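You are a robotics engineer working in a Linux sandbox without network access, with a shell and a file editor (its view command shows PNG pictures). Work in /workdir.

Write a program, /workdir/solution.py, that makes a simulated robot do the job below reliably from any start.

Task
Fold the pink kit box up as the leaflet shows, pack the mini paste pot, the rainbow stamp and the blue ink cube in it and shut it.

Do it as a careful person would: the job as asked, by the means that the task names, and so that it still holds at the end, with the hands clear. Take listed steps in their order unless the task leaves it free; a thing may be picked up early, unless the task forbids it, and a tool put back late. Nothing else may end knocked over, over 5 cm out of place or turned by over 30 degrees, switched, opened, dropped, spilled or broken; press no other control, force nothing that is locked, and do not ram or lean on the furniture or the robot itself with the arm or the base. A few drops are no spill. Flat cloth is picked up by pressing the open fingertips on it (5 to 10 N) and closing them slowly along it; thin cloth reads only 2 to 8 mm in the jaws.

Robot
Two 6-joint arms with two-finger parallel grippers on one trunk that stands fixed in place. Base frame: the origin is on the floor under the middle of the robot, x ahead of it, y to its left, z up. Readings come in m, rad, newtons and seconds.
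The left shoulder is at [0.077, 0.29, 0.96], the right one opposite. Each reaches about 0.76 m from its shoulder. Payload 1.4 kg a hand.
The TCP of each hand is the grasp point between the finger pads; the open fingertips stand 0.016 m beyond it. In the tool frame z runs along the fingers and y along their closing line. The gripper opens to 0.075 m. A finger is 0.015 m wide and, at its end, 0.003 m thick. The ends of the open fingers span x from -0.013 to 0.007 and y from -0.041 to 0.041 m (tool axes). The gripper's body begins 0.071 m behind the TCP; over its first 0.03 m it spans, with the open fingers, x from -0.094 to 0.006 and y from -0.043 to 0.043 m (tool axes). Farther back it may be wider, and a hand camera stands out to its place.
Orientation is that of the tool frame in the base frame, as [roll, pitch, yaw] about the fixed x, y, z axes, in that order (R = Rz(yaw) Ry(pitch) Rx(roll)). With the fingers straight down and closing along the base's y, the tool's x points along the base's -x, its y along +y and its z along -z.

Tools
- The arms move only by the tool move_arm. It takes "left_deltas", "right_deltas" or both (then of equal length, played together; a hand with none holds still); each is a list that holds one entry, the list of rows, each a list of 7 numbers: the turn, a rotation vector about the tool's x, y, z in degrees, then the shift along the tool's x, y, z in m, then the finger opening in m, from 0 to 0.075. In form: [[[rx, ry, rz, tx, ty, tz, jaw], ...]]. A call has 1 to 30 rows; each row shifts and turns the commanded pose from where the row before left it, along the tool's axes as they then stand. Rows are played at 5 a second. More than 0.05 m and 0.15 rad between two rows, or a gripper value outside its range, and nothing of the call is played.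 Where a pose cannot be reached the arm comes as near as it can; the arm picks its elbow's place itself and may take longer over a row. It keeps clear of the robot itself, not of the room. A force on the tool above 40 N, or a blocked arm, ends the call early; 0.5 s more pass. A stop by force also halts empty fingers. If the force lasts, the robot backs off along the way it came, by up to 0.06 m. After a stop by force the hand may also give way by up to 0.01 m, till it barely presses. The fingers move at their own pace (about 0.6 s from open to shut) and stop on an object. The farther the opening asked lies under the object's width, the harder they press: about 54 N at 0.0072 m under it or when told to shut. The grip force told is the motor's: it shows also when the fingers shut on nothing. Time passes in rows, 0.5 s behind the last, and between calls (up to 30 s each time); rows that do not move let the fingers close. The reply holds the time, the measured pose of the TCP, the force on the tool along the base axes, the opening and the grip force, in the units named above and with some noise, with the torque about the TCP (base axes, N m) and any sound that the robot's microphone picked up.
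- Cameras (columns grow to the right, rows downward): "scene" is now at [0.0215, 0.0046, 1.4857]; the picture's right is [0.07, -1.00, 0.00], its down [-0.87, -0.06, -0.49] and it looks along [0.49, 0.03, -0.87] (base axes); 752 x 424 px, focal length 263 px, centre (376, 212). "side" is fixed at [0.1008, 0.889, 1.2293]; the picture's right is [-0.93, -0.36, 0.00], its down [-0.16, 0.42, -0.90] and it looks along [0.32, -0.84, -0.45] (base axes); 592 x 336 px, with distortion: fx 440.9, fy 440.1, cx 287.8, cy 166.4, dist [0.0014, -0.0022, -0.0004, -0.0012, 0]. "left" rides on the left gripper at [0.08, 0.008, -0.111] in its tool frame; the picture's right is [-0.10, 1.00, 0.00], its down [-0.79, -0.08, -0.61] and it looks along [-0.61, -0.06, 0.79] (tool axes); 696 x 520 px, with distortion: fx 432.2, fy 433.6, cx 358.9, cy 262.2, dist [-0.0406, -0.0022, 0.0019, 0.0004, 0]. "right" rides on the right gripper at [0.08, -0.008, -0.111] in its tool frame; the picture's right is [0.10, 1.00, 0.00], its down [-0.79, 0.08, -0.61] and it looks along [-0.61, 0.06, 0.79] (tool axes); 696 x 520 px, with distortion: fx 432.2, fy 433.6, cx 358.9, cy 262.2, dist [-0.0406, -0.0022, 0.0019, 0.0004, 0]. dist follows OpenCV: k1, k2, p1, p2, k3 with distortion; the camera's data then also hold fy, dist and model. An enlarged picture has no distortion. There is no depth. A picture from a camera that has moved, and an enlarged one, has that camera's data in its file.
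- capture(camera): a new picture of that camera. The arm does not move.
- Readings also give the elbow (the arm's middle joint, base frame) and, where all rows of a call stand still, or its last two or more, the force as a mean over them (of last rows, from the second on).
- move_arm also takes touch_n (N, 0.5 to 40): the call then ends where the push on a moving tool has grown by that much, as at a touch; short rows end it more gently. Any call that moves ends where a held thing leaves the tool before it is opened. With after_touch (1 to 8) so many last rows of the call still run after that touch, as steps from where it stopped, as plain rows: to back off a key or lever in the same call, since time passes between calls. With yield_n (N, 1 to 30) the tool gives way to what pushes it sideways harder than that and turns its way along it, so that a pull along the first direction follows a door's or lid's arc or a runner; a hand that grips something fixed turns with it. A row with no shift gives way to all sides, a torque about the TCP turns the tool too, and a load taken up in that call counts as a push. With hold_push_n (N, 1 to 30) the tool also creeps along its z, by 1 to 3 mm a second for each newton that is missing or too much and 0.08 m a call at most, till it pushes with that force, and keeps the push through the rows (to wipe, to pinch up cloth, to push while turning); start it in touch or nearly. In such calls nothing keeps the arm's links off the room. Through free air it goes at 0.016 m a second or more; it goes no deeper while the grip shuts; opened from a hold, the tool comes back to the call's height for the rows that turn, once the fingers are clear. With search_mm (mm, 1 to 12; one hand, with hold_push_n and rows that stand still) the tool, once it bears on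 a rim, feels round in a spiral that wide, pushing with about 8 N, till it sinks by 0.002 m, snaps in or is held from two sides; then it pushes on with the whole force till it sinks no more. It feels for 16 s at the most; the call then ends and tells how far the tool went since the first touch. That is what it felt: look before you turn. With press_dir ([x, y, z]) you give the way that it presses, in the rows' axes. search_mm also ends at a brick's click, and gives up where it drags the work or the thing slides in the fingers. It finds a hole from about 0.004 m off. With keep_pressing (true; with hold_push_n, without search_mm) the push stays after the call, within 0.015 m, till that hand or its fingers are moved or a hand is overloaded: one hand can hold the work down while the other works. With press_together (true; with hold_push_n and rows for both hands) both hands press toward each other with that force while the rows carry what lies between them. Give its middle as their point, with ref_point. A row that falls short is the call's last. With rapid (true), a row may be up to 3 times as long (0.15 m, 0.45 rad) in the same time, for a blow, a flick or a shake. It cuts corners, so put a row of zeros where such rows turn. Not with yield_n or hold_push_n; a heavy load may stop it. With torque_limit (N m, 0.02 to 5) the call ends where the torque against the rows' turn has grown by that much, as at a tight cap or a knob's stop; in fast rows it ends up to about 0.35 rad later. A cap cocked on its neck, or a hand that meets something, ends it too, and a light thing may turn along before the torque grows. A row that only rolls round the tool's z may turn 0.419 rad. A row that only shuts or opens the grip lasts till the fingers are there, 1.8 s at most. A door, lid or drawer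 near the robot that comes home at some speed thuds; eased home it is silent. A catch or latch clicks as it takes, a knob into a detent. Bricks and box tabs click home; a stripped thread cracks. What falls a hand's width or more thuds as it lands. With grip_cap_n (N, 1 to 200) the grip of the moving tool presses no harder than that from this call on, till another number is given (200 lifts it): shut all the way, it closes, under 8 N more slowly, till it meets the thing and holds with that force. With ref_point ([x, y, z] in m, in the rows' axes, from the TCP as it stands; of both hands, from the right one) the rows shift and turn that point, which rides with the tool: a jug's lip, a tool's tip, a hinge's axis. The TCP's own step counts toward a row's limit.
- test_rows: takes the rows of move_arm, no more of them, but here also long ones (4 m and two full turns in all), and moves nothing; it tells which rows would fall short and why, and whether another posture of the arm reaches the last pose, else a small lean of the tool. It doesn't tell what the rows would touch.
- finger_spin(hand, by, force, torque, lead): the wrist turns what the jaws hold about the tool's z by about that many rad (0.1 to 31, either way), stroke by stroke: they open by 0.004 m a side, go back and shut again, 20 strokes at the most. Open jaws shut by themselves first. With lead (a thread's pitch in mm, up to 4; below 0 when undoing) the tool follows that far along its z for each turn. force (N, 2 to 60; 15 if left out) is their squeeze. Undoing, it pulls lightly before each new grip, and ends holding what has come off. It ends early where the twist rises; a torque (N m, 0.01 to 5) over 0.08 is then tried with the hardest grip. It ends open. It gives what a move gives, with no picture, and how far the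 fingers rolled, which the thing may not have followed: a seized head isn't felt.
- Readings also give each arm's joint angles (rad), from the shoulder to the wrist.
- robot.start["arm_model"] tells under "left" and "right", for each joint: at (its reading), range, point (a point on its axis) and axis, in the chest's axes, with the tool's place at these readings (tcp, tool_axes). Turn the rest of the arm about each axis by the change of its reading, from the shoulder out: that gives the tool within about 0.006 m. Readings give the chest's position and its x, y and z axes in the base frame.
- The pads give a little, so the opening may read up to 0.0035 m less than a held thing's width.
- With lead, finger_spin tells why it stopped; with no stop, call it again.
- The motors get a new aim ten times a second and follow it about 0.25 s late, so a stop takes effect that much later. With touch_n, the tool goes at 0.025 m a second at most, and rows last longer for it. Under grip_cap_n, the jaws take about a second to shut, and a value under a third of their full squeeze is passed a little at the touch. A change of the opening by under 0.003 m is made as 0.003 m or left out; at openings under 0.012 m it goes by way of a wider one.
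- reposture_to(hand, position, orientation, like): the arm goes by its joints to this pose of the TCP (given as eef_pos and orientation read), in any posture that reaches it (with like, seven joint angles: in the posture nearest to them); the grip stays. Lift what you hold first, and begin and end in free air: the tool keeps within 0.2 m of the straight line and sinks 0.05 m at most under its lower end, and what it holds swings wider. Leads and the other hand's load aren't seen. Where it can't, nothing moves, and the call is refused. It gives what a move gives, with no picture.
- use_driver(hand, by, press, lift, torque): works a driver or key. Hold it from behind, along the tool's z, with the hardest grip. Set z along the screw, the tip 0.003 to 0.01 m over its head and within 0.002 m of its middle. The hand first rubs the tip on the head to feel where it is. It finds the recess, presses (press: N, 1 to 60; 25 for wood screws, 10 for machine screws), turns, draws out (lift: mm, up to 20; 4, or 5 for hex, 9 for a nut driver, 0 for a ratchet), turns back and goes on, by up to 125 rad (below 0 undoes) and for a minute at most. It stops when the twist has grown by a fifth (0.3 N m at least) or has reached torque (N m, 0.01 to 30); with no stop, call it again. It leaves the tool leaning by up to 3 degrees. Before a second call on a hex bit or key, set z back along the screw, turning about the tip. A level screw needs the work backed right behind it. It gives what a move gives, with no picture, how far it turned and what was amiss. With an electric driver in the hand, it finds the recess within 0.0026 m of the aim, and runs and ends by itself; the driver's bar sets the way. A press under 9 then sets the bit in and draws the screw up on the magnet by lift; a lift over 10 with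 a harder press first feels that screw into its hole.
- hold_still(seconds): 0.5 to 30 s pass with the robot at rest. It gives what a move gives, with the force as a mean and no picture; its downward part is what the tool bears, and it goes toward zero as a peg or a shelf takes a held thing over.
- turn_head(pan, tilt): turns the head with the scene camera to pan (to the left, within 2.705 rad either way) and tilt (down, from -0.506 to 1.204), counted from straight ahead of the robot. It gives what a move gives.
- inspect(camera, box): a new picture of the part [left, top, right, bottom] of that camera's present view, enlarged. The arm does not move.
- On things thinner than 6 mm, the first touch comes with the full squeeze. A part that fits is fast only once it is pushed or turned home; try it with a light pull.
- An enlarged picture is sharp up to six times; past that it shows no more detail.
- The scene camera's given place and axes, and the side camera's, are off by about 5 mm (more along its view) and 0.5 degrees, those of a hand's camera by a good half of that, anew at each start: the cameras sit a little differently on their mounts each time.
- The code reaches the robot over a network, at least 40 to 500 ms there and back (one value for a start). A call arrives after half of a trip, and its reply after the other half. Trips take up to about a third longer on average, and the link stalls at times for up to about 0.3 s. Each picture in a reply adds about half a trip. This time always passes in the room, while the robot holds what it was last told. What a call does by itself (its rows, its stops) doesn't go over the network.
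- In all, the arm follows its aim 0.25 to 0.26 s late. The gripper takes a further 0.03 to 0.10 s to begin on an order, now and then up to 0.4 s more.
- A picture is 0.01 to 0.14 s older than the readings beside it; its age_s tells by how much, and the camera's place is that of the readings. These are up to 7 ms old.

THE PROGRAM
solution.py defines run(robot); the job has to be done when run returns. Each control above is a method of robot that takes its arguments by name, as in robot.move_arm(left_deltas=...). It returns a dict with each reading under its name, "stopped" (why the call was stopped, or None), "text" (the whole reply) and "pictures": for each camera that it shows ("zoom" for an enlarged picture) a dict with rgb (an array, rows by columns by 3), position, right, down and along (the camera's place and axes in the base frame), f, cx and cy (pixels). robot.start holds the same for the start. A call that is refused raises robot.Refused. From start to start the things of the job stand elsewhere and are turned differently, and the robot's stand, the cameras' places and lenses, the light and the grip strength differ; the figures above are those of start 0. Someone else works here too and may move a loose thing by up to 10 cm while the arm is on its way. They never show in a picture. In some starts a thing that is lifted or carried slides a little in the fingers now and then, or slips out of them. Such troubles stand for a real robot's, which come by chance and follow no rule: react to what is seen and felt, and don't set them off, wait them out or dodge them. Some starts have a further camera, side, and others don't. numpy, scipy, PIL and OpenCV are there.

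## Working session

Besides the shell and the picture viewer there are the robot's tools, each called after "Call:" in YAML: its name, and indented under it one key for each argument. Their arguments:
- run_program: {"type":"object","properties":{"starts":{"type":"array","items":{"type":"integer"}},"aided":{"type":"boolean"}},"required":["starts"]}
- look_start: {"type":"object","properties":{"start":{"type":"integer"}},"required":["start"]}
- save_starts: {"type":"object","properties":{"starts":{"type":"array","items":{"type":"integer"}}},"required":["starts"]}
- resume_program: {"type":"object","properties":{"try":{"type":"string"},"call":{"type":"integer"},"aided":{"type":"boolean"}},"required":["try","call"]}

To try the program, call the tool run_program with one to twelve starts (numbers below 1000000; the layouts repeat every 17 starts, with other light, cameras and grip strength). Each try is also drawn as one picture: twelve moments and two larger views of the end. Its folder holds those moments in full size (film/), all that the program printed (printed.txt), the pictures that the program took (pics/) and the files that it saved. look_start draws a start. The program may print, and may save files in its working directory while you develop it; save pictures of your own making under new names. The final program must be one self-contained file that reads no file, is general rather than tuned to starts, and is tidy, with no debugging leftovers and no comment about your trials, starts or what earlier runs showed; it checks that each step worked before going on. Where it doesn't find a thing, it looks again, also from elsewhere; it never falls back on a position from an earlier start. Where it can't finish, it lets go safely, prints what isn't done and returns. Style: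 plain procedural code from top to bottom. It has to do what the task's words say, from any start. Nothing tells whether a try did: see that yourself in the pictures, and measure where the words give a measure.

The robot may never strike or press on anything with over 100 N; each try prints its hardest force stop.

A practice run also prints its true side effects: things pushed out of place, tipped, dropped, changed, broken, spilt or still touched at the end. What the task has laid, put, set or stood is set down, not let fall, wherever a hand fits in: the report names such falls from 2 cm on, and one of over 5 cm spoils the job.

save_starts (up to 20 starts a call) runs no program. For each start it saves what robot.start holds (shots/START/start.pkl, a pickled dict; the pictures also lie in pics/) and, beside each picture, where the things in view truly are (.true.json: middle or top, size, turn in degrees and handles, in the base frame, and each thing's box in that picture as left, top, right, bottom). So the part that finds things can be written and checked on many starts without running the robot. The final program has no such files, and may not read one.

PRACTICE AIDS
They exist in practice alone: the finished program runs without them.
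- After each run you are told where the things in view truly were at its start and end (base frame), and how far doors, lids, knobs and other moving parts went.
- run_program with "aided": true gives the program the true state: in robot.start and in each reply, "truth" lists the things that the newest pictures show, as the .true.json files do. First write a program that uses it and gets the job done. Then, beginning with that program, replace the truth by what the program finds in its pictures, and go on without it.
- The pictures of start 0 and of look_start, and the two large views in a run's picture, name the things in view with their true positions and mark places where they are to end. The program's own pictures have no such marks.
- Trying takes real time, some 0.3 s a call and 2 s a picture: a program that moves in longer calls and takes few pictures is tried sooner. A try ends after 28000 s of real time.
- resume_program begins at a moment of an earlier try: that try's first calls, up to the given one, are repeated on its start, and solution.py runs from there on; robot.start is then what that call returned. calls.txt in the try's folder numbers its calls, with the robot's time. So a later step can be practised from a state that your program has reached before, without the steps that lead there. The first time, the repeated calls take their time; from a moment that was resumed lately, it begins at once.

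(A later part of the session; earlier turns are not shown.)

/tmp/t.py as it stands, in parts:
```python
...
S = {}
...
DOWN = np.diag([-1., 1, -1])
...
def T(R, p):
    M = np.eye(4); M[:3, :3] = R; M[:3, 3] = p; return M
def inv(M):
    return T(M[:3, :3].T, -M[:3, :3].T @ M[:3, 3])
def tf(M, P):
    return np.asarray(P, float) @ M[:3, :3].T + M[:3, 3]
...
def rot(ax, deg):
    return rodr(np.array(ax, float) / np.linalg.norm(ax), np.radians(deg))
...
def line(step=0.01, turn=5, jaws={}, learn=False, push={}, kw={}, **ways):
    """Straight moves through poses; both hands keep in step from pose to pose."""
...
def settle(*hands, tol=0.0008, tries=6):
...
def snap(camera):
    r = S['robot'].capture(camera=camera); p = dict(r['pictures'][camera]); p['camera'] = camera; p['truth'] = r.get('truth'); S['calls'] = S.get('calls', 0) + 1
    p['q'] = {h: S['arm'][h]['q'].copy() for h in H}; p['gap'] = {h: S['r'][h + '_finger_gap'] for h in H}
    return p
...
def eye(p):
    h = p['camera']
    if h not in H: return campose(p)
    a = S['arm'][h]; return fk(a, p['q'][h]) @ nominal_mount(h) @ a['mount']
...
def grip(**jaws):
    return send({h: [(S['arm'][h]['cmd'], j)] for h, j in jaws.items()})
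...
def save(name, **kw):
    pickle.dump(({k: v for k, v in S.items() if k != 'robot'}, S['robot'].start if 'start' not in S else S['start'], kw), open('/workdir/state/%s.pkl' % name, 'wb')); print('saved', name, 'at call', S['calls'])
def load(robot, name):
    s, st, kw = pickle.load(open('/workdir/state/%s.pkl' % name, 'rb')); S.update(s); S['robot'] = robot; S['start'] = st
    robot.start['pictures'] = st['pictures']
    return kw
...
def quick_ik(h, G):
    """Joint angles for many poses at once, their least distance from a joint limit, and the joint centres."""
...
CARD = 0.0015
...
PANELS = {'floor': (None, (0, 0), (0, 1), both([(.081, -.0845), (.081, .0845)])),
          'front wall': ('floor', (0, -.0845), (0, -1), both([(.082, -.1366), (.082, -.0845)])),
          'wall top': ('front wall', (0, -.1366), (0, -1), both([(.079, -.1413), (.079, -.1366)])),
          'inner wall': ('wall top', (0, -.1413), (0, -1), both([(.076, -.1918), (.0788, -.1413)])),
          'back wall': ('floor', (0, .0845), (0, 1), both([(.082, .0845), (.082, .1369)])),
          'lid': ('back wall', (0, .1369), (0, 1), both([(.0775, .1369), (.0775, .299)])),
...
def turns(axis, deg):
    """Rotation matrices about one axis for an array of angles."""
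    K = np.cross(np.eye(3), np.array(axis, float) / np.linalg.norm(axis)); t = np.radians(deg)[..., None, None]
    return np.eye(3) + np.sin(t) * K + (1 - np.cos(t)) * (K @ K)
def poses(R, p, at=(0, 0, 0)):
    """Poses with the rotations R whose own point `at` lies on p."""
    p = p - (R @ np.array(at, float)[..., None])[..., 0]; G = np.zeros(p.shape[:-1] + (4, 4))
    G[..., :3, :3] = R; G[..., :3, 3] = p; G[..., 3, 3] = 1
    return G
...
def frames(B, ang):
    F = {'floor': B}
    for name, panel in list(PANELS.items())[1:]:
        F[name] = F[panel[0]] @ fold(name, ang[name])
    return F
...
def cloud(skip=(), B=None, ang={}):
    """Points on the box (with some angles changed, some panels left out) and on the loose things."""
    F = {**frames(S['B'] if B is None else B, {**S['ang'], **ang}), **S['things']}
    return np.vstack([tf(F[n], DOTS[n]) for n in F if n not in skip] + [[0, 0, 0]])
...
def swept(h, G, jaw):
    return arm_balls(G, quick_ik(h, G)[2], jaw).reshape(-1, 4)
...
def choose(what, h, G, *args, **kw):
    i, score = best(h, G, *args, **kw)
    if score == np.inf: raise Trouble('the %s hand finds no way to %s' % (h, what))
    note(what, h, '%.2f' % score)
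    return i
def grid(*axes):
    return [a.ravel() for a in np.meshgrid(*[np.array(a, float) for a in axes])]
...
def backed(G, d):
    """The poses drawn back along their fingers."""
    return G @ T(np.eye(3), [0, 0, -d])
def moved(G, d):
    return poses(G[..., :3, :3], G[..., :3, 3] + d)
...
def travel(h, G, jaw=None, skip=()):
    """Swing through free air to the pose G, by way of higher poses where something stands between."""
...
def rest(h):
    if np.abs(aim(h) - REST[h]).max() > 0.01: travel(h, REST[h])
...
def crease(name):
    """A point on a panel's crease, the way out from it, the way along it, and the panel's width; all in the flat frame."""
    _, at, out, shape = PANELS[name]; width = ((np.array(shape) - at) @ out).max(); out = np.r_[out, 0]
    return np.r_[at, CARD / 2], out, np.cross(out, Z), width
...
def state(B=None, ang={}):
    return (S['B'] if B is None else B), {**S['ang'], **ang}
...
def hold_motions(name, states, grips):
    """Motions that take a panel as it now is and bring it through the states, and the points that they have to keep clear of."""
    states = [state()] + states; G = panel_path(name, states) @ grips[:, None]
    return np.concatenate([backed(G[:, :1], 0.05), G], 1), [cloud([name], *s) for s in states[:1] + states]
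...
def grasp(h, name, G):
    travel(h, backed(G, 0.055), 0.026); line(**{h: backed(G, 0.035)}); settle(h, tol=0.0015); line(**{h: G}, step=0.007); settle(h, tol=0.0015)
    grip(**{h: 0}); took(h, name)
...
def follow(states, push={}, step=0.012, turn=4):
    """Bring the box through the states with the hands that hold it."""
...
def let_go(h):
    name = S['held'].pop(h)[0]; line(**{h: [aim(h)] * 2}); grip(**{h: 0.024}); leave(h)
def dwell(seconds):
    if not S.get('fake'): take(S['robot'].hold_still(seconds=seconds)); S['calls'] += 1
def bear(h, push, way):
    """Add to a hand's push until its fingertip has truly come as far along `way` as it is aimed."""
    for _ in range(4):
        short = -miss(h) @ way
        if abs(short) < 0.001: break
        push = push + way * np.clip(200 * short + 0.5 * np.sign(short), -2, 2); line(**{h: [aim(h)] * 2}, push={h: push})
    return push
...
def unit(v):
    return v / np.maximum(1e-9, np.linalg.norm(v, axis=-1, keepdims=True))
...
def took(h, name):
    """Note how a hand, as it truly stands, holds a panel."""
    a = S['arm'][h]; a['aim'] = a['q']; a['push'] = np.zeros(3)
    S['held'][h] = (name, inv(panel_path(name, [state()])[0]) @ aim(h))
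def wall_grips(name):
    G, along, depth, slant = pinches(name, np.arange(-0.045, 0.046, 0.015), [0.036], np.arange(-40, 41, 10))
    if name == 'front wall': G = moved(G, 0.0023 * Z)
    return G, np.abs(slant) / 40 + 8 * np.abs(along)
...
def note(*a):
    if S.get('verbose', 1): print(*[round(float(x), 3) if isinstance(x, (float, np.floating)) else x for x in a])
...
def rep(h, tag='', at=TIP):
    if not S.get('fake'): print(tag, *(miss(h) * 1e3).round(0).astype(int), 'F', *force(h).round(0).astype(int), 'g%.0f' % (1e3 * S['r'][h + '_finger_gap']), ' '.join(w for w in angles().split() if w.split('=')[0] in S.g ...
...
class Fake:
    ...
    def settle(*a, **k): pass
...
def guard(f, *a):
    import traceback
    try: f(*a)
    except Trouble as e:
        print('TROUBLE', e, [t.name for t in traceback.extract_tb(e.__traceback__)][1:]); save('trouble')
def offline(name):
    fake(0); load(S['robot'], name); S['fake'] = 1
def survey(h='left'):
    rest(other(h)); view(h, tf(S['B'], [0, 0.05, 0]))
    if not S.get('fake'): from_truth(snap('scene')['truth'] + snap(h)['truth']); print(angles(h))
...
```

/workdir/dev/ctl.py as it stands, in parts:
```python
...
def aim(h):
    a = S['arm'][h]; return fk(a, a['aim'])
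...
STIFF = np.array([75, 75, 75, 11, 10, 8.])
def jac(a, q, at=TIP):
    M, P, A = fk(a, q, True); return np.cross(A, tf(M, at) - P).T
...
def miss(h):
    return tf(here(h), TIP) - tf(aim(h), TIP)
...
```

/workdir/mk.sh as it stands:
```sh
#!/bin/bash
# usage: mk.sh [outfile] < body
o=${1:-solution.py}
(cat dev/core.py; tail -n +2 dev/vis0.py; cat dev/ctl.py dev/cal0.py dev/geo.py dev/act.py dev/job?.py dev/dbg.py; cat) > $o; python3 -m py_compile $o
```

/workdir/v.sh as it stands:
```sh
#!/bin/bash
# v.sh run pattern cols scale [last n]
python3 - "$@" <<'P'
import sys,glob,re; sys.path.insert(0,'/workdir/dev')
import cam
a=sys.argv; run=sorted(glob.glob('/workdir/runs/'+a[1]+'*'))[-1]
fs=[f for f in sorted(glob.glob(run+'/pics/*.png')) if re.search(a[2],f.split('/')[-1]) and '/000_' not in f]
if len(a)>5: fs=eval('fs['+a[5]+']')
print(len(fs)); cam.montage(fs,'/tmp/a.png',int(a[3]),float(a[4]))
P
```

```bash
cd /workdir
cat > dev/job3.py <<'E'
# ---- the front wall -----------------------------------------------------------------------
def on_face(name, ang, r):
    """The point of a panel's outer face that lies r from the middle of its crease, in the box's frame."""
    at, out, _, _ = crease(name)
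    return tf(frames(np.eye(4), ang)[name], at + r * out - CARD / 2 * Z)
def curl_plans(wall, panel, script):
    """Motions in which one fingertip rolls a panel over while the other keeps the wall below it up.
    Each step of the script: the angles, where the upper tip bears, and where the lower one does (or else the tool's lean)."""
    out = crease(wall)[1]; P = []; jaws = []
    for ang, r, low, lean in script:
        ang = {**S['ang'], **ang}; top = on_face(panel, ang, r)
        span = top - on_face(wall, ang, low) if low else -out * np.cos(np.radians(lean)) + Z * np.sin(np.radians(lean))
        y = unit(span); jaw = np.linalg.norm(span) if low else 0; x = np.cross(out, Z)
        P.append(T(np.array([x, y, np.cross(x, y)]).T, top - y * (jaw / 2 if low else 0.003))); jaws.append(jaw)
    P = np.array(P); P = np.concatenate([moved(P[:1], out * 0.03 + 0.04 * Z), moved(P[:1], out * 0.03 - 0.003 * Z), P])
    along, slant, flip = grid([-0.02, 0, 0.02], np.arange(-30, 31, 10), [0, 180])
    G = moved(P @ poses(turns(Y, slant) @ turns(Z, flip), np.zeros((len(flip), 3)), [0.001, 0, 0.015])[:, None], along[:, None, None] * X)
    return S['B'] @ G, np.array([0, 0] + jaws), 15 * np.abs(along) + np.abs(slant) / 20
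def roll_front():
    turn = lambda a, b: {'front wall': a, 'wall top': b / 2, 'inner wall': b / 2}; a, b = S['ang']['front wall'], S['ang']['wall top'] + S['ang']['inner wall']
    script = [(turn(t, b), 0.034, 0, 55) for t in np.linspace(a, 90, 5)] + [(turn(90, max(b, t)), 0.034, 0, 55) for t in (20, 40)]
    script += [(turn(90, b), r, low, 0) for b, r, low in ((58, 0.033, 0.036), (75, 0.032, 0.033), (90, 0.032, 0.03), (105, 0.032, 0.027), (122, 0.032, 0.025), (138, 0.032, 0.023), (154, 0.032, 0.022), (168, 0.032, 0.021))]
    G, jaws, cost = curl_plans('front wall', 'inner wall', script); some = [0, 1, 2, 6, 8, 9, 11, 14, 16]; chain = list(turn(0, 0)) + ['left front ear', 'right front ear']
    h = 'right'; i = choose('roll', h, G[:, some], jaws[some], cost, [cloud()] + [cloud(chain)] * 8, 0.002, []); G = G[i]
    wall = 'left side'; grips, cost = wall_grips(wall); up = [state(ang={wall: 92})]; P, near = hold_motions(wall, up, grips)
    j = choose('brace', 'left', P, 0.012, cost + 30 * np.maximum(0, 0.03 - grips[:, 1, 3]), near, 0.002, swept(h, G[some], jaws[some])); note('grip', grips[j, :3, 3], grips[j, :3, 2])
    inward = S['B'][:3, 1]; done = {**turn(90, 180), **{n: 90 for n in PANELS if 'side' in n or 'front ear' in n}}
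    if S.get('dry'): S['ang'].update(done); return
    rest(h); grasp('left', wall, P[j, 1]); follow(up, {'left': -12 * Z}); rep('left', 'braced')
    travel(h, G[0], 0); line(right=G[1]); settle(h, tol=0.002)
    for k in range(2, len(G)):
        b = np.radians(2 * script[k - 2][0]['inner wall'])
        line(right=G[k], jaws={h: jaws[k]}, step=0.008, push={h: inward * np.interp(k, [2, 3, 6, 7, 9, 11, 14], [0, 1.5, 1.5, 4, 2.5, 1, 3]) - 4 * np.sin(b) * Z * (k > 6)}); rep(h, str(k))
        if k in (6, 9, 11, 14): snap('right')
    grip(right=0); rep(h, 'shut')
    S['ang'].update(done); took(h, 'front wall')
E
./mk.sh <<'E'
def body():
    roll_front(); let_go('left'); rest('left'); rep('right', 'alone'); let_go('right'); rep('right', 'free'); survey(); save('a5front')
def run(robot):
    load(robot, 'a5fpre'); S['show'] = 'fw iw wt lfe rfe ls rs'; guard(body)
E
./mk.sh /tmp/t.py <<'E'
offline('a5fpre'); roll_front()
E
python3 /tmp/t.py
```

```text
Traceback (most recent call last):
  File "/tmp/t.py", line 984, in <module>
    offline('a5fpre'); roll_front()
    ~~~~~~~^^^^^^^^^^
  File "/tmp/t.py", line 965, in offline
    fake(0); load(S['robot'], name); S['fake'] = 1
    ~~~~^^^
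  File "/tmp/t.py", line 956, in fake
    S.clear(); setup(Fake(s)); begin(s); S['fake'] = 1
                     ~~~~^^^
  File "/tmp/t.py", line 948, in __init__
    import shots; self.start = shots.start(s)
                               ^^^^^^^^^^^
AttributeError: module 'shots' has no attribute 'start'
```

```bash
cd /workdir; sed -i '1i import sys; sys.path.insert(0, "/workdir/dev")' dev/dbg.py
./mk.sh /tmp/t.py <<'E'
offline('a5fpre'); roll_front()
E
python3 /tmp/t.py; ./mk.sh <<'E'
def body():
    roll_front(); let_go('left'); rest('left'); rep('right', 'alone'); let_go('right'); rep('right', 'free'); survey(); save('a5front')
def run(robot):
    load(robot, 'a5fpre'); S['show'] = 'fw iw wt lfe rfe ls rs'; guard(body)
E
```

```text
roll right 0.00
brace left 1.05
grip [-0.117   0.045   0.0008] [ 0.9397 -0.342   0.    ]Traceback (most recent call last):
  File "/tmp/t.py", line 985, in <module>
    offline('a5fpre'); roll_front()
                       ~~~~~~~~~~^^
  File "/tmp/t.py", line 915, in roll_front
    if k in (6, 9, 11, 14): snap('right')
                            ~~~~^^^^^^^^^
  File "/tmp/t.py", line 291, in snap
    r = S['robot'].capture(camera=camera); p = dict(r['pictures'][camera]); p['camera'] = camera; p['truth'] = r.get('truth'); S['calls'] = S.get('calls', 0) + 1
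        ^^^^^^^^^^^^^^^^^^
AttributeError: 'Fake' object has no attribute 'capture'
```

Call:
resume_program:
  try: "038_start5"
  call: 308
  aided: true

```text
start 5: the program ran to its end; ended at 696 s after 63 calls; force stops 0; side effects: none; picture: runs/039_start5/film.png
truly, at the start (base frame, m): pink kit box middle [0.432, 0.108, 0.739], turned 0.0 degrees; mini paste pot middle [0.266, -0.178, 0.749], turned -130.0 degrees; pink kit box inside top [0.432, 0.11, 0.74], turned 0.0 degrees; rainbow stamp middle [0.534, -0.234, 0.749], turned 17.0 degrees; blue ink cube middle [0.327, -0.089, 0.748], turned 0.0 degrees; pink kit box left side middle [0.325, 0.108, 0.739], turned to -0.0 degrees (shut 90.0, open 0.0); pink kit box left back ear middle [0.324, 0.218, 0.739], turned to 0.0 degrees (shut 90.0, open 0.0); pink kit box left front ear middle [0.325, -0.004, 0.739], turned to -0.0 degrees (shut 90.0, open 0.0); black project board middle [0.437, 0.12, 0.734], turned -90.0 degrees; pink kit box back wall middle [0.431, 0.219, 0.739], turned to -0.0 degrees (shut 90.0, open 0.0); pink kit box front wall middle [0.432, -0.002, 0.739], turned to -0.0 degrees (shut 90.0, open 0.0); pink kit box inner wall middle [0.432, -0.059, 0.739], turned to -0.0 degrees (shut 90.0, open 0.0); pink kit box left lid wing middle [0.332, 0.329, 0.739], turned to 0.0 degrees (shut 90.0, open 0.0); pink kit box wall top middle [0.432, -0.031, 0.739], turned to -0.0 degrees (shut 90.0, open 0.0); pink kit box right side middle [0.539, 0.109, 0.739], turned to -0.0 degrees (shut 90.0, open 0.0); pink kit box lid middle [0.431, 0.326, 0.739], turned to 0.0 degrees (shut 90.0, open 0.0)
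truly, at the end (base frame, m): pink kit box middle [0.393, 0.058, 0.739], turned 2.0 degrees; mini paste pot middle [0.266, -0.178, 0.749], turned -130.0 degrees; pink kit box inside top [0.393, 0.059, 0.74], turned 2.0 degrees; rainbow stamp middle [0.534, -0.234, 0.749], turned 17.0 degrees; blue ink cube middle [0.315, -0.257, 0.748], turned 29.0 degrees; pink kit box left back ear middle [0.333, 0.144, 0.768], turned to 78.5 degrees (shut 90.0, open 0.0); pink kit box right back ear middle [0.454, 0.149, 0.772], turned to 75.8 degrees (shut 90.0, open 0.0); pink kit box left side middle [0.309, 0.055, 0.765], turned to 83.4 degrees (shut 90.0, open 0.0); pink kit box back wall middle [0.39, 0.168, 0.739], turned to 0.3 degrees (shut 90.0, open 0.0); pink kit box right side middle [0.482, 0.06, 0.764], turned to 71.8 degrees (shut 90.0, open 0.0); black project board middle [0.437, 0.12, 0.734], turned -90.0 degrees; pink kit box right front ear middle [0.457, -0.028, 0.772], turned to 78.7 degrees (shut 90.0, open 0.0); pink kit box left front ear middle [0.34, -0.033, 0.768], turned to 77.2 degrees (shut 90.0, open 0.0); pink kit box lid middle [0.386, 0.275, 0.739], turned to -0.3 degrees (shut 90.0, open 0.0); pink kit box front wall middle [0.396, -0.053, 0.742], turned to 7.1 degrees (shut 90.0, open 0.0); pink kit box wall top middle [0.397, -0.081, 0.746], turned to 1.2 degrees (shut 90.0, open 0.0)
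truly, parts that move: pink kit box left side turns from 90 (shut) to 0 (open) degrees: -0 at the start, -0 to 91.6 on the way, 83.4 at the end; pink kit box left back ear turns from 90 (shut) to 0 (open) degrees: 0 at the start, 0 to 78.6 on the way, 78.5 at the end; pink kit box left front ear turns from 90 (shut) to 0 (open) degrees: -0 at the start, -0 to 79.4 on the way, 77.2 at the end; pink kit box back wall turns from 90 (shut) to 0 (open) degrees: -0 at the start, -0 to 1.3 on the way, 0.3 at the end; pink kit box front wall turns from 90 (shut) to 0 (open) degrees: -0 at the start, -1.1 to 45.2 on the way, 7.1 at the end; pink kit box inner wall turns from 90 (shut) to 0 (open) degrees: -0 at the start, -0 to 28.1 on the way, 12.5 at the end; pink kit box left lid wing turns from 90 (shut) to 0 (open) degrees: 0 at the start, 0 to 0 on the way, -0 at the end; pink kit box wall top turns from 90 (shut) to 0 (open) degrees: -0 at the start, -0 to 14.3 on the way, 1.2 at the end
roll right 0.00
brace left 1.05
grip [-0.117   0.045   0.0008] [ 0.9397 -0.342   0.    ]
braced -1 0 0 F 0 0 -11 g1 lfe=77 ls=92 rfe=78 rs=75
2 -3 0 0 F 0 0 0 g0 iw=13 lfe=77 ls=92 rfe=78 rs=75 wt=1
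3 -5 3 -1 F 0 -1 1 g0 iw=13 lfe=77 ls=92 rfe=78 rs=75 wt=1
4 -6 3 -1 F 0 -1 0 g0 iw=13 lfe=77 ls=92 rfe=78 rs=75 wt=1
5 -2 3 2 F 0 1 0 g0 iw=13 lfe=77 ls=92 rfe=78 rs=75 wt=1
6 -2 4 3 F 0 -1 0 g0 iw=13 lfe=77 ls=92 rfe=78 rs=75 wt=1
7 -3 8 1 F 0 0 0 g0 iw=13 lfe=77 ls=92 rfe=78 rs=75 wt=1
8 -5 3 -6 F 0 1 0 g0 iw=13 lfe=77 ls=92 rfe=78 rs=75 wt=1
9 -7 1 -11 F 0 -1 0 g49 iw=13 lfe=77 ls=92 rfe=78 rs=75 wt=1
10 -8 -4 -14 F 1 0 0 g46 iw=13 lfe=77 ls=92 rfe=78 rs=75 wt=1
11 -5 -6 -12 F 0 0 -1 g44 iw=13 lfe=77 ls=92 rfe=78 rs=75 wt=1
12 -6 -2 -12 F 0 0 1 g40 iw=13 lfe=77 ls=92 rfe=78 rs=75 wt=1
13 -6 5 -6 F 0 -1 1 g35 iw=13 lfe=77 ls=92 rfe=78 rs=75 wt=1
14 -4 11 -2 F 0 0 0 g28 iw=13 lfe=77 ls=92 rfe=81 rs=74 wt=1
15 -3 15 0 F 0 0 0 g20 iw=13 lfe=77 ls=92 rfe=86 rs=72 wt=1
16 -1 19 2 F 0 0 2 g12 iw=13 lfe=77 ls=92 rfe=79 rs=72 wt=1
shut -1 20 2 F 0 0 1 g0 iw=13 lfe=77 ls=92 rfe=79 rs=72 wt=1
draw back left 0.59
alone 0 0 0 F 0 0 1 g0 fw=7 iw=12 lfe=77 ls=83 rfe=79 rs=72 wt=1
draw back right 0.12
free -2 -1 -6 F 0 0 1 g24 fw=7 iw=12 lfe=77 ls=83 rfe=79 rs=72 wt=1
look left 0.36
fw=7 lbe=78 lfe=77 ls=83 rbe=76 rfe=79 rs=72 wt=1 | box [0.393, 0.058, 0.739] 2.0 t0
saved a5front at call 371
```

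```bash
cd /workdir; python3 - <<'E'
p='dev/job3.py'; s=open(p).read()
s=s.replace("follow(up, {'left': -12 * Z}); rep('left', 'braced')","follow([state()], {'left': -12 * Z}); rep('left', 'pressed')")
s=s.replace("        b = np.radians(2","        if k == 6: follow(up, {'left': -12 * Z}); rep('left', 'braced')\n        b = np.radians(2")
s=s.replace("if k in (6, 9, 11, 14): snap('right')","if k in (6, 9, 11, 14) and not S.get('fake'): snap('right')")
open(p,'w').write(s)
E
./mk.sh <<'E'
def body():
    roll_front(); let_go('left'); rest('left'); rep('right', 'alone'); let_go('right'); rep('right', 'free'); survey(); save('a5front')
def run(robot):
    load(robot, 'a5fpre'); S['show'] = 'fw iw wt lfe rfe ls rs'; guard(body)
E
```

```text
(no output)
```

Call:
resume_program:
  try: "038_start5"
  call: 308
  aided: true

```text
start 5: the program ran to its end; ended at 696 s after 63 calls; force stops 0; side effects: none; picture: runs/040_start5/film.png
truly, at the start (base frame, m): pink kit box middle [0.432, 0.108, 0.739], turned 0.0 degrees; mini paste pot middle [0.266, -0.178, 0.749], turned -130.0 degrees; pink kit box inside top [0.432, 0.11, 0.74], turned 0.0 degrees; rainbow stamp middle [0.534, -0.234, 0.749], turned 17.0 degrees; blue ink cube middle [0.327, -0.089, 0.748], turned 0.0 degrees; pink kit box left side middle [0.325, 0.108, 0.739], turned to -0.0 degrees (shut 90.0, open 0.0); pink kit box left back ear middle [0.324, 0.218, 0.739], turned to 0.0 degrees (shut 90.0, open 0.0); pink kit box left front ear middle [0.325, -0.004, 0.739], turned to -0.0 degrees (shut 90.0, open 0.0); black project board middle [0.437, 0.12, 0.734], turned -90.0 degrees; pink kit box back wall middle [0.431, 0.219, 0.739], turned to -0.0 degrees (shut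 90.0, open 0.0); pink kit box front wall middle [0.432, -0.002, 0.739], turned to -0.0 degrees (shut 90.0, open 0.0); pink kit box inner wall middle [0.432, -0.059, 0.739], turned to -0.0 degrees (shut 90.0, open 0.0); pink kit box left lid wing middle [0.332, 0.329, 0.739], turned to 0.0 degrees (shut 90.0, open 0.0); pink kit box wall top middle [0.432, -0.031, 0.739], turned to -0.0 degrees (shut 90.0, open 0.0); pink kit box right side middle [0.539, 0.109, 0.739], turned to -0.0 degrees (shut 90.0, open 0.0); pink kit box lid middle [0.431, 0.326, 0.739], turned to 0.0 degrees (shut 90.0, open 0.0)
truly, at the end (base frame, m): pink kit box middle [0.394, 0.036, 0.739], turned 1.0 degrees; mini paste pot middle [0.266, -0.178, 0.749], turned -130.0 degrees; pink kit box inside top [0.394, 0.037, 0.74], turned 1.0 degrees; rainbow stamp middle [0.534, -0.234, 0.749], turned 17.0 degrees; blue ink cube middle [0.315, -0.257, 0.748], turned 29.0 degrees; pink kit box left back ear middle [0.336, 0.123, 0.768], turned to 78.3 degrees (shut 90.0, open 0.0); pink kit box right back ear middle [0.451, 0.126, 0.769], turned to 75.6 degrees (shut 90.0, open 0.0); pink kit box back wall middle [0.392, 0.146, 0.739], turned to 0.9 degrees (shut 90.0, open 0.0); black project board middle [0.437, 0.12, 0.734], turned -90.0 degrees; pink kit box left side middle [0.31, 0.034, 0.765], turned to 83.3 degrees (shut 90.0, open 0.0); pink kit box right side middle [0.479, 0.037, 0.765], turned to 81.2 degrees (shut 90.0, open 0.0); pink kit box inner wall middle [0.396, -0.063, 0.803], turned to 22.2 degrees (shut 90.0, open 0.0); pink kit box lid middle [0.391, 0.253, 0.739], turned to -1.1 degrees (shut 90.0, open 0.0); pink kit box left front ear middle [0.341, -0.051, 0.768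], turned to 82.5 degrees (shut 90.0, open 0.0); pink kit box right front ear middle [0.452, -0.05, 0.769], turned to 80.9 degrees (shut 90.0, open 0.0); pink kit box wall top middle [0.396, -0.081, 0.782], turned to 58.4 degrees (shut 90.0, open 0.0)
truly, parts that move: pink kit box left side turns from 90 (shut) to 0 (open) degrees: -0 at the start, -0 to 91.5 on the way, 83.3 at the end; pink kit box left back ear turns from 90 (shut) to 0 (open) degrees: 0 at the start, 0 to 78.5 on the way, 78.3 at the end; pink kit box left front ear turns from 90 (shut) to 0 (open) degrees: -0 at the start, -0 to 90 on the way, 82.5 at the end; pink kit box back wall turns from 90 (shut) to 0 (open) degrees: -0 at the start, -0 to 1.2 on the way, 0.9 at the end; pink kit box front wall turns from 90 (shut) to 0 (open) degrees: -0 at the start, -0 to 90.5 on the way, 50.9 at the end; pink kit box inner wall turns from 90 (shut) to 0 (open) degrees: -0 at the start, -0 to 44.7 on the way, 22.2 at the end; pink kit box left lid wing turns from 90 (shut) to 0 (open) degrees: 0 at the start, 0 to 0 on the way, -0 at the end; pink kit box wall top turns from 90 (shut) to 0 (open) degrees: -0 at the start, -0 to 100.8 on the way, 58.4 at the end
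roll right 0.00
brace left 1.05
grip [-0.117   0.045   0.0008] [ 0.9397 -0.342   0.    ]
pressed -2 0 -1 F 1 0 -15 g1 fw=22 lfe=78 ls=74 rfe=78 rs=75
2 -3 -1 -1 F 0 1 0 g0 fw=22 iw=13 lfe=78 ls=74 rfe=78 wt=1
3 -3 1 -1 F 0 0 1 g0 fw=38 iw=14 lfe=78 ls=74 rfe=78 wt=3
4 -4 0 -3 F 0 1 0 g0 fw=52 iw=16 lfe=78 ls=74 rfe=78 rs=75 wt=5
5 -2 1 1 F 1 1 0 g0 fw=70 iw=17 lfe=83 ls=73 rfe=84 rs=75 wt=5
braced -1 0 -1 F 0 0 -11 g1 fw=70 iw=17 lfe=89 ls=92 rfe=84 rs=75 wt=5
6 -2 2 3 F 0 1 0 g0 fw=87 iw=17 lfe=90 ls=92 rfe=89 rs=75 wt=5
7 -3 5 1 F 0 1 0 g0 fw=90 iw=20 lfe=90 ls=92 rfe=92 rs=75 wt=7
8 -3 4 1 F 0 2 -2 g0 fw=90 iw=30 lfe=90 ls=92 rfe=96 rs=75 wt=15
9 -1 14 24 F 1 1 -7 g48 fw=90 iw=35 lfe=90 ls=92 rfe=103 rs=80 wt=41
10 -1 16 27 F 1 1 -8 g48 fw=90 iw=35 lfe=90 ls=92 rfe=105 rs=83 wt=49
11 -1 16 17 F 1 -2 -5 g44 fw=90 iw=33 lfe=90 ls=92 rfe=91 rs=90 wt=97
12 -1 19 15 F 1 -1 -6 g41 fw=90 iw=35 lfe=90 ls=92 rfe=90 rs=90 wt=101
13 -1 23 10 F 1 -2 -2 g34 fw=90 iw=43 lfe=90 ls=92 rfe=90 rs=90 wt=101
14 0 25 9 F 0 -2 -1 g28 fw=90 iw=45 lfe=90 ls=92 rfe=90 rs=90 wt=100
15 -1 28 8 F 1 -1 0 g20 fw=90 iw=44 lfe=90 ls=92 rfe=90 rs=90 wt=100
16 -1 29 7 F 1 -1 -1 g13 fw=90 iw=43 lfe=90 ls=92 rfe=90 rs=90 wt=100
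shut 0 28 7 F 1 -1 0 g0 fw=90 iw=35 lfe=90 ls=92 rfe=90 rs=90 wt=99
draw back left 0.70
alone 0 0 -1 F 1 -1 1 g0 fw=89 iw=35 lfe=90 ls=90 rfe=90 rs=90 wt=98
draw back right 0.00
free -2 0 -3 F 0 0 0 g24 fw=51 iw=22 lfe=82 ls=83 rfe=81 rs=81 wt=58
look left 0.36
bw=1 iw=22 lbe=78 lfe=82 ls=83 lid=-1 rbe=76 rfe=81 rs=81 wt=58 | box [0.394, 0.036, 0.739] 1.0 t0
saved a5front at call 371
```

```bash
cd /workdir; python3 - <<'E'
p='dev/job3.py'; s=open(p).read()
a=s.index("    for k in range(2, len(G)):"); b=s.index("    grip(right=0); rep(h, 'shut')")
s=s[:a]+'''    extra = np.zeros(3)
    for k in range(2, len(G)):
        if k == 6: follow(up, {'left': -12 * Z}); rep('left', 'braced')
        b = np.radians(2 * script[k - 2][0]['inner wall']); push = inward * np.interp(k, [2, 3, 6, 7, 9, 11, 14], [0, 1.5, 1.5, 4, 3, 1, 2]) - 6 * np.sin(b) * Z * (k > 6)
        line(right=G[k], jaws={h: jaws[k]}, step=0.008, push={h: push + extra}); rep(h, str(k))
        if k > 6: extra = 0.7 * (catch_up(h, push + extra) - push); rep(h, '  ' + str((push + extra / 0.7).round()))
        if k in (6, 9, 11, 14) and not S.get('fake'): snap('right')
'''+s[b:]
s+='''def catch_up(h, push, tol=0.003, most=16):
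    """Add to a hand's push until its fingertip has truly come to where it is aimed."""
    a = S['arm'][h]; J = jac(a, a['aim']); stiffness = np.linalg.inv(J / STIFF @ J.T)
    for _ in range(4):
        if np.linalg.norm(miss(h)) < tol: break
        push = push - 0.7 * stiffness @ miss(h); push = push * min(1, most / np.linalg.norm(push)); line(**{h: [aim(h)] * 2}, push={h: push})
    return push
'''
open(p,'w').write(s)
E
./mk.sh <<'E'
def body():
    roll_front(); let_go('left'); rest('left'); rep('right', 'alone'); let_go('right'); rep('right', 'free'); survey(); save('a5front')
def run(robot):
    load(robot, 'a5fpre'); S['show'] = 'fw iw wt rfe rs'; guard(body)
E
```

```text
(no output)
```

Call:
resume_program:
  try: "038_start5"
  call: 308
  aided: true

```text
start 5: the program ran to its end; ended at 745 s after 112 calls; force stops 0; side effects: none; picture: runs/041_start5/film.png
truly, at the start (base frame, m): pink kit box middle [0.432, 0.108, 0.739], turned 0.0 degrees; mini paste pot middle [0.266, -0.178, 0.749], turned -130.0 degrees; pink kit box inside top [0.432, 0.11, 0.74], turned 0.0 degrees; rainbow stamp middle [0.534, -0.234, 0.749], turned 17.0 degrees; blue ink cube middle [0.327, -0.089, 0.748], turned 0.0 degrees; pink kit box left side middle [0.325, 0.108, 0.739], turned to -0.0 degrees (shut 90.0, open 0.0); pink kit box left back ear middle [0.324, 0.218, 0.739], turned to 0.0 degrees (shut 90.0, open 0.0); pink kit box left front ear middle [0.325, -0.004, 0.739], turned to -0.0 degrees (shut 90.0, open 0.0); black project board middle [0.437, 0.12, 0.734], turned -90.0 degrees; pink kit box back wall middle [0.431, 0.219, 0.739], turned to -0.0 degrees (shut 90.0, open 0.0); pink kit box front wall middle [0.432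, -0.002, 0.739], turned to -0.0 degrees (shut 90.0, open 0.0); pink kit box inner wall middle [0.432, -0.059, 0.739], turned to -0.0 degrees (shut 90.0, open 0.0); pink kit box left lid wing middle [0.332, 0.329, 0.739], turned to 0.0 degrees (shut 90.0, open 0.0); pink kit box wall top middle [0.432, -0.031, 0.739], turned to -0.0 degrees (shut 90.0, open 0.0); pink kit box right side middle [0.539, 0.109, 0.739], turned to -0.0 degrees (shut 90.0, open 0.0); pink kit box lid middle [0.431, 0.326, 0.739], turned to 0.0 degrees (shut 90.0, open 0.0)
truly, at the end (base frame, m): pink kit box middle [0.373, -0.046, 0.739], turned -10.0 degrees; mini paste pot middle [0.266, -0.178, 0.749], turned -130.0 degrees; pink kit box inside top [0.373, -0.045, 0.74], turned -10.0 degrees; rainbow stamp middle [0.534, -0.234, 0.749], turned 17.0 degrees; blue ink cube middle [0.315, -0.257, 0.748], turned 29.0 degrees; pink kit box left back ear middle [0.323, 0.069, 0.766], turned to 33.7 degrees (shut 90.0, open 0.0); pink kit box right back ear middle [0.446, 0.032, 0.769], turned to 75.2 degrees (shut 90.0, open 0.0); pink kit box back wall middle [0.392, 0.063, 0.739], turned to 1.0 degrees (shut 90.0, open 0.0); pink kit box lid middle [0.411, 0.168, 0.739], turned to -1.3 degrees (shut 90.0, open 0.0); black project board middle [0.437, 0.119, 0.734], turned -90.0 degrees; pink kit box left lid wing middle [0.315, 0.189, 0.739], turned to -0.0 degrees (shut 90.0, open 0.0); pink kit box right lid wing middle [0.508, 0.155, 0.74], turned to 1.2 degrees (shut 90.0, open 0.0); pink kit box left side middle [0.29, -0.032, 0.765], turned to 83.2 degrees (shut 90.0, open 0.0); pink kit box lid flap middle [0.428, 0.269, 0.739], turned to 0.3 degrees (shut 90.0, open 0.0); pink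 kit box right side middle [0.457, -0.061, 0.765], turned to 81.2 degrees (shut 90.0, open 0.0); pink kit box inner wall middle [0.357, -0.138, 0.798], turned to 36.9 degrees (shut 90.0, open 0.0)
truly, parts that move: pink kit box left side turns from 90 (shut) to 0 (open) degrees: -0 at the start, -0 to 91.5 on the way, 83.2 at the end; pink kit box left back ear turns from 90 (shut) to 0 (open) degrees: 0 at the start, 0 to 78.5 on the way, 33.7 at the end; pink kit box left front ear turns from 90 (shut) to 0 (open) degrees: -0 at the start, -0 to 90.1 on the way, 82.7 at the end; pink kit box back wall turns from 90 (shut) to 0 (open) degrees: -0 at the start, -0 to 1.1 on the way, 1 at the end; pink kit box front wall turns from 90 (shut) to 0 (open) degrees: -0 at the start, -0 to 90.5 on the way, 51.8 at the end; pink kit box inner wall turns from 90 (shut) to 0 (open) degrees: -0 at the start, -0 to 64.7 on the way, 36.9 at the end; pink kit box left lid wing turns from 90 (shut) to 0 (open) degrees: 0 at the start, 0 to 0 on the way, -0 at the end; pink kit box wall top turns from 90 (shut) to 0 (open) degrees: -0 at the start, -0 to 101.2 on the way, 60.1 at the end
roll right 0.00
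brace left 1.05
grip [-0.117   0.045   0.0008] [ 0.9397 -0.342   0.    ]
pressed 0 1 -1 F 0 0 -11 g1 fw=22 rfe=78 rs=75
2 -3 0 -2 F 0 0 0 g0 fw=22 iw=13 rfe=78 wt=1
3 -3 1 -2 F -1 0 1 g0 fw=37 iw=14 rfe=78 wt=2
4 -4 0 -3 F 0 1 1 g0 fw=52 iw=16 rfe=78 wt=5
5 0 2 0 F 0 0 0 g0 fw=71 iw=16 rfe=84 rs=75 wt=5
braced 0 0 -1 F 0 0 -10 g1 fw=72 iw=16 rfe=84 rs=75 wt=5
6 -1 3 3 F 0 0 0 g0 fw=88 iw=16 rfe=89 rs=75 wt=5
7 -3 5 0 F 0 1 -1 g0 fw=90 iw=20 rfe=92 rs=75 wt=8
  [-0. -3.  1.] 1 1 0 F 0 -3 1 g0 fw=90 iw=17 rfe=92 rs=75 wt=5
8 5 -6 -3 F -1 1 -1 g0 fw=90 iw=24 rfe=94 rs=75 wt=11
  [-2.  2. -1.] 2 0 -3 F -2 1 0 g0 fw=90 iw=27 rfe=96 rs=75 wt=14
9 -2 10 26 F 0 2 -7 g48 fw=90 iw=27 rfe=100 rs=76 wt=30
  [  1.  -2. -13.] -2 10 13 F 2 -4 -14 g48 fw=89 iw=25 rfe=100 rs=92 wt=84
10 -2 12 18 F 2 -2 -14 g48 fw=89 iw=25 rfe=99 rs=92 wt=85
  [  2.  -2. -16.] -1 11 17 F 4 -3 -17 g48 fw=88 iw=25 rfe=98 rs=92 wt=87
11 -2 11 19 F 3 -1 -17 g43 fw=88 iw=25 rfe=97 rs=92 wt=88
  [  3.  -1. -16.] -2 10 17 F 4 0 -18 g43 fw=89 iw=29 rfe=95 rs=92 wt=90
12 -2 12 20 F 3 1 -17 g39 fw=89 iw=31 rfe=94 rs=92 wt=92
  [  3.  -2. -16.] 0 13 13 F 4 -3 -16 g39 fw=89 iw=38 rfe=90 rs=91 wt=101
13 3 18 10 F 2 -3 -11 g34 fw=89 iw=44 rfe=90 rs=91 wt=101
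  [  2.  -8. -14.] 2 14 7 F 3 -10 -12 g33 fw=89 iw=45 rfe=90 rs=91 wt=101
14 3 15 9 F 2 -6 -11 g27 fw=89 iw=51 rfe=90 rs=91 wt=101
  [  2.  -9. -13.] 1 12 7 F 2 -11 -12 g27 fw=89 iw=52 rfe=90 rs=91 wt=101
15 3 12 8 F 2 -7 -9 g19 fw=89 iw=59 rfe=90 rs=91 wt=101
  [  1.  -9. -13.] 2 10 6 F 2 -10 -12 g19 fw=89 iw=60 rfe=90 rs=91 wt=101
16 4 14 -1 F 1 -8 -7 g12 fw=89 iw=63 rfe=90 rs=91 wt=100
  [ -0. -12.  -4.] 3 11 -2 F 0 -14 -3 g11 fw=89 iw=64 rfe=90 rs=91 wt=99
shut -1 -4 -2 F 0 -11 -4 g0 fw=89 iw=65 rfe=90 rs=91 wt=99
draw back left 0.21
alone -14 -65 -8 F 0 -2 -3 g0 fw=89 iw=56 rfe=90 rs=89 wt=92
draw back right 0.00
free -2 -1 -3 F 0 0 1 g24 fw=52 iw=37 rfe=81 rs=81 wt=60
look left 0.36
bw=1 iw=37 lbe=34 ls=83 lid=-1 rbe=75 rlidw=1 rs=81 | box [0.373, -0.046, 0.739] -10.0 t0
saved a5front at call 420
```

```bash
cd /workdir; ./v.sh 041 right 2 0.9 ':4'; ls runs/041_start5/pics | wc -l; ls runs/041_start5/film
```

```text
4
76
00_624s.png
01_645s.png
02_651s.png
03_659s.png
04_668s.png
05_680s.png
06_686s.png
07_695s.png
08_706s.png
09_715s.png
10_730s.png
11_745s.png
```

View /tmp/a.png

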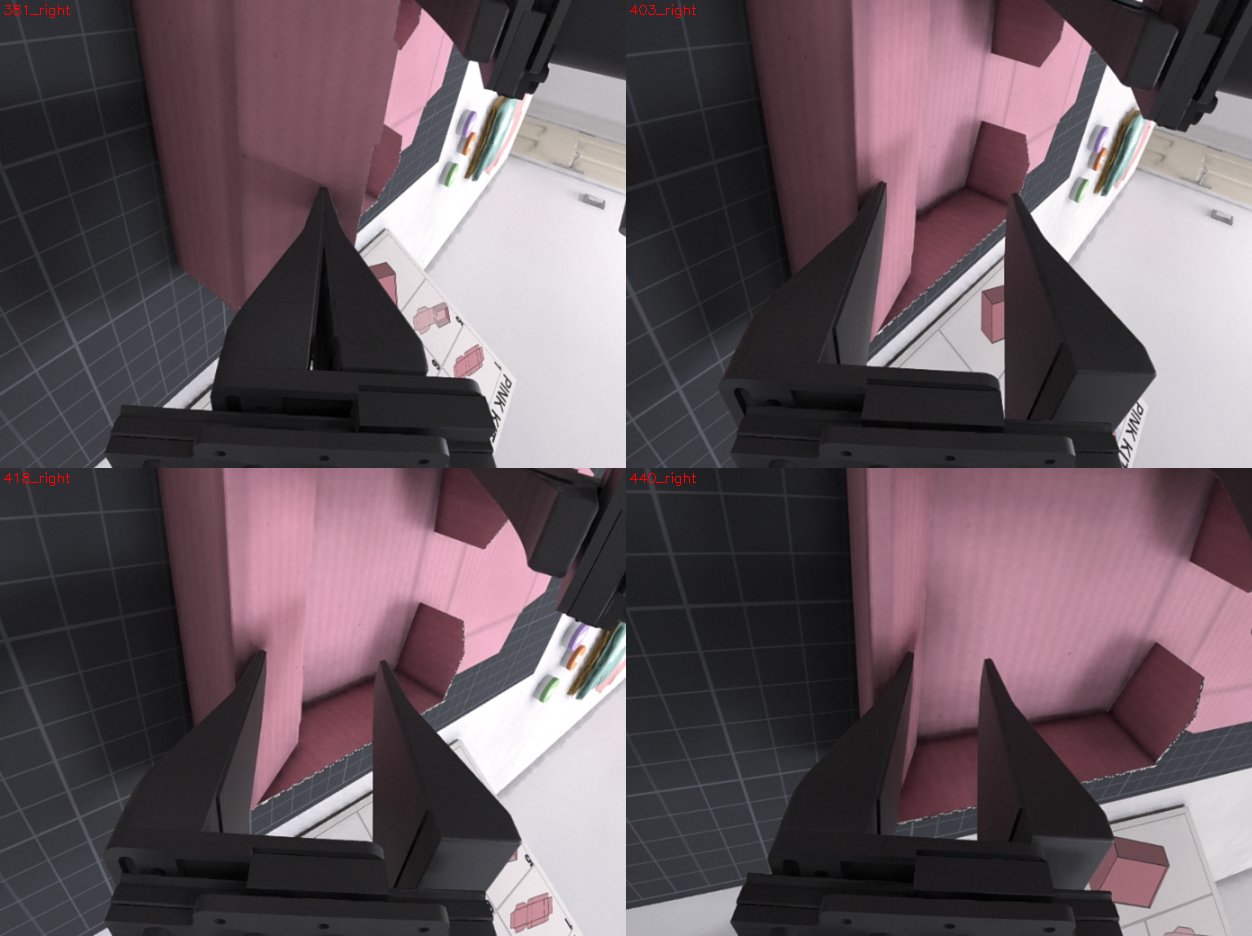

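```bash
cd /workdir; cat > dev/job3.py <<'E'
# ---- the front wall -----------------------------------------------------------------------
def on_face(name, ang, r):
    """The point of a panel's outer face that lies r from the middle of its crease, in the box's frame."""
    at, out, _, _ = crease(name)
    return tf(frames(np.eye(4), {**S['ang'], **ang})[name], at + r * out - CARD / 2 * Z)
def leaning(point, lean):
    """A tool that stands on a point and leans toward the box's front, with its fingers shutting across the front wall."""
    return T(rot(X, lean) @ DOWN, point)
def variants(P, most=30):
    """The motion P shifted along the wall, slanted and turned about, with the cost of each."""
    along, slant, flip = grid([-0.04, -0.02, 0, 0.02], np.arange(-most, most + 1, 10), [0, 180])
    G = moved(np.array(P) @ poses(turns(Y, slant) @ turns(Z, flip), np.zeros((len(flip), 3)), [0.001, 0, 0.015])[:, None], along[:, None, None] * X)
    return S['B'] @ G, 15 * np.abs(along) + np.abs(slant) / 20
def rolled(a, b):
    return {'front wall': a, 'wall top': 0.58 * b, 'inner wall': 0.42 * b}
def front_angles():
    return S['ang']['front wall'], S['ang']['wall top'] + S['ang']['inner wall']
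FRONT = ['front wall', 'wall top', 'inner wall', 'left front ear', 'right front ear']
def roll_plans():
    """Shut fingers push the front wall up and roll the inner wall over it."""
    a, b = front_angles(); steps = [(t, b) for t in np.linspace(a, 72, 4)] + [(90, t) for t in np.linspace(b, 150, 9)]
    P = [leaning(on_face('inner wall', rolled(a, b), 0.035), np.interp(b, [20, 150], [55, 12])) for a, b in steps]
    P = [moved(P[0], [0, -0.03, 0.04]), moved(P[0], [0, -0.03, -0.003])] + P
    b = np.radians([0, 0] + [b for _, b in steps]); push = np.c_[0 * b, np.cos(b), -np.sin(b)] * np.interp(range(len(b)), [2, 3, 6, 8], [0, 1.2, 1.2, 5])[:, None]
    return *variants(P), push @ S['B'][:3, :3].T
def squeeze_plans(a, b):
    """One finger pushes the front wall up; the other then draws the inner wall down against it."""
    P = [leaning(on_face('front wall', rolled(t, b), 0.03), np.interp(t, [a, 90], [max(38, 92 - a), 38])) @ T(np.eye(3), [0, 0.035, 0]) for t in np.linspace(a, 90, 4)]; jaws = [0.07] * 6
    P = [backed(moved(P[0], -0.008 * Y), 0.06), moved(P[0], -0.008 * Y)] + P
    for b, r, low in ((80, 0.033, 0.03), (95, 0.033, 0.028), (110, 0.033, 0.026), (125, 0.034, 0.024), (140, 0.034, 0.022), (155, 0.035, 0.02), (168, 0.035, 0.018)):
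        inner, outer = on_face('inner wall', rolled(90, b), r), on_face('front wall', rolled(90, b), low); span = inner - outer
        P.append(leaning((inner + outer) / 2, np.degrees(np.arctan2(span[2], span[1])))); jaws.append(np.linalg.norm(span))
    return *variants(P), np.array(jaws)
def roll_front():
    h = 'right'; wall = 'left side'; G, cost, push = roll_plans(); some = [0, 1, 2, 6, 9, 12, 14]
    G = G[choose('roll the inner wall', h, G[:, some], 0, cost, [cloud()] + [cloud(FRONT)] * 6, 0.002, [])]
    Q, cost, jaws = squeeze_plans(50, 85); Q = Q[choose('squeeze the front wall', h, Q, jaws, cost + np.abs(quick_ik(h, Q[:, -1])[0] - quick_ik(h, G[-1])[0])[:, 5], cloud(FRONT), 0.002, [])]
    grips, cost = wall_grips(wall); up = [state(ang={wall: 92})]; P, near = hold_motions(wall, up, grips)
    j = choose('brace', 'left', P, 0.012, cost + 30 * np.maximum(0, 0.03 - grips[:, 1, 3]), near, 0.002, np.vstack([swept(h, G[some], 0), swept(h, Q[::2], jaws[::2])]))
    done = {**{n: 90 for n in FRONT}, 'left side': 90, 'right side': 90}
    if S.get('dry'): S['ang'].update(done); return
    rest(h); grasp('left', wall, P[j, 1]); follow([state()], {'left': -12 * Z})
    travel(h, G[0], 0); line(right=G[1]); settle(h, tol=0.002); line(right=list(G[2:6]), step=1, push={h: push[2:6]}); rep(h, 'up')
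    follow(up, {'left': -12 * Z}); rep('left', 'braced')
    for k in range(6, len(G), 3): line(right=list(G[k:k + 3]), step=1, turn=20, push={h: push[k:k + 3]}); rep(h, 'roll')
    bear(h, push[-1], unit(push[-1])); rep(h, 'borne'); dwell(2)
    line(right=list(G[-2:-6:-1]), step=1, turn=20, push={h: push[-2:-6:-1] * [[0.6], [0.4], [0.2], [0]]}); line(right=moved(G[-5], 0.05 * Z), step=0.015); rep(h, 'off')
    S['ang'].update(rolled(50, 85)); travel(h, Q[0], jaws[0]); line(right=Q[1]); settle(h, tol=0.002); rep(h, 'at'); snap(h); inward = S['B'][:3, 1]
    line(right=list(Q[2:6]), step=1, turn=20, push={h: np.outer([0, 2, 3, 4], inward)}); rep(h, 'up'); snap(h)
    for k in range(6, len(Q)):
        line(right=Q[k], step=0.006, jaws={h: jaws[k]}, push={h: 3 * inward - np.interp(k, [6, 9, 12], [1, 4, 1]) * Z}); rep(h, str(k))
    snap(h); grip(right=0); rep(h, 'shut'); line(right=[aim(h)] * 2)
    S['ang'].update(done); took(h, 'front wall')
E
./mk.sh <<'E'
def body():
    roll_front(); let_go('left'); rest('left'); rep('right', 'alone'); let_go('right'); rep('right', 'free'); survey(); save('a5front')
def run(robot):
    load(robot, 'a5fpre'); S['show'] = 'fw iw wt rfe rs'; guard(body)
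E
./mk.sh /tmp/t.py <<'E'
offline('a5fpre'); snap=lambda h:0; roll_front()
E
python3 /tmp/t.py
```

```text
roll the inner wall right 0.00
squeeze the front wall right 0.04
brace left 1.11
```

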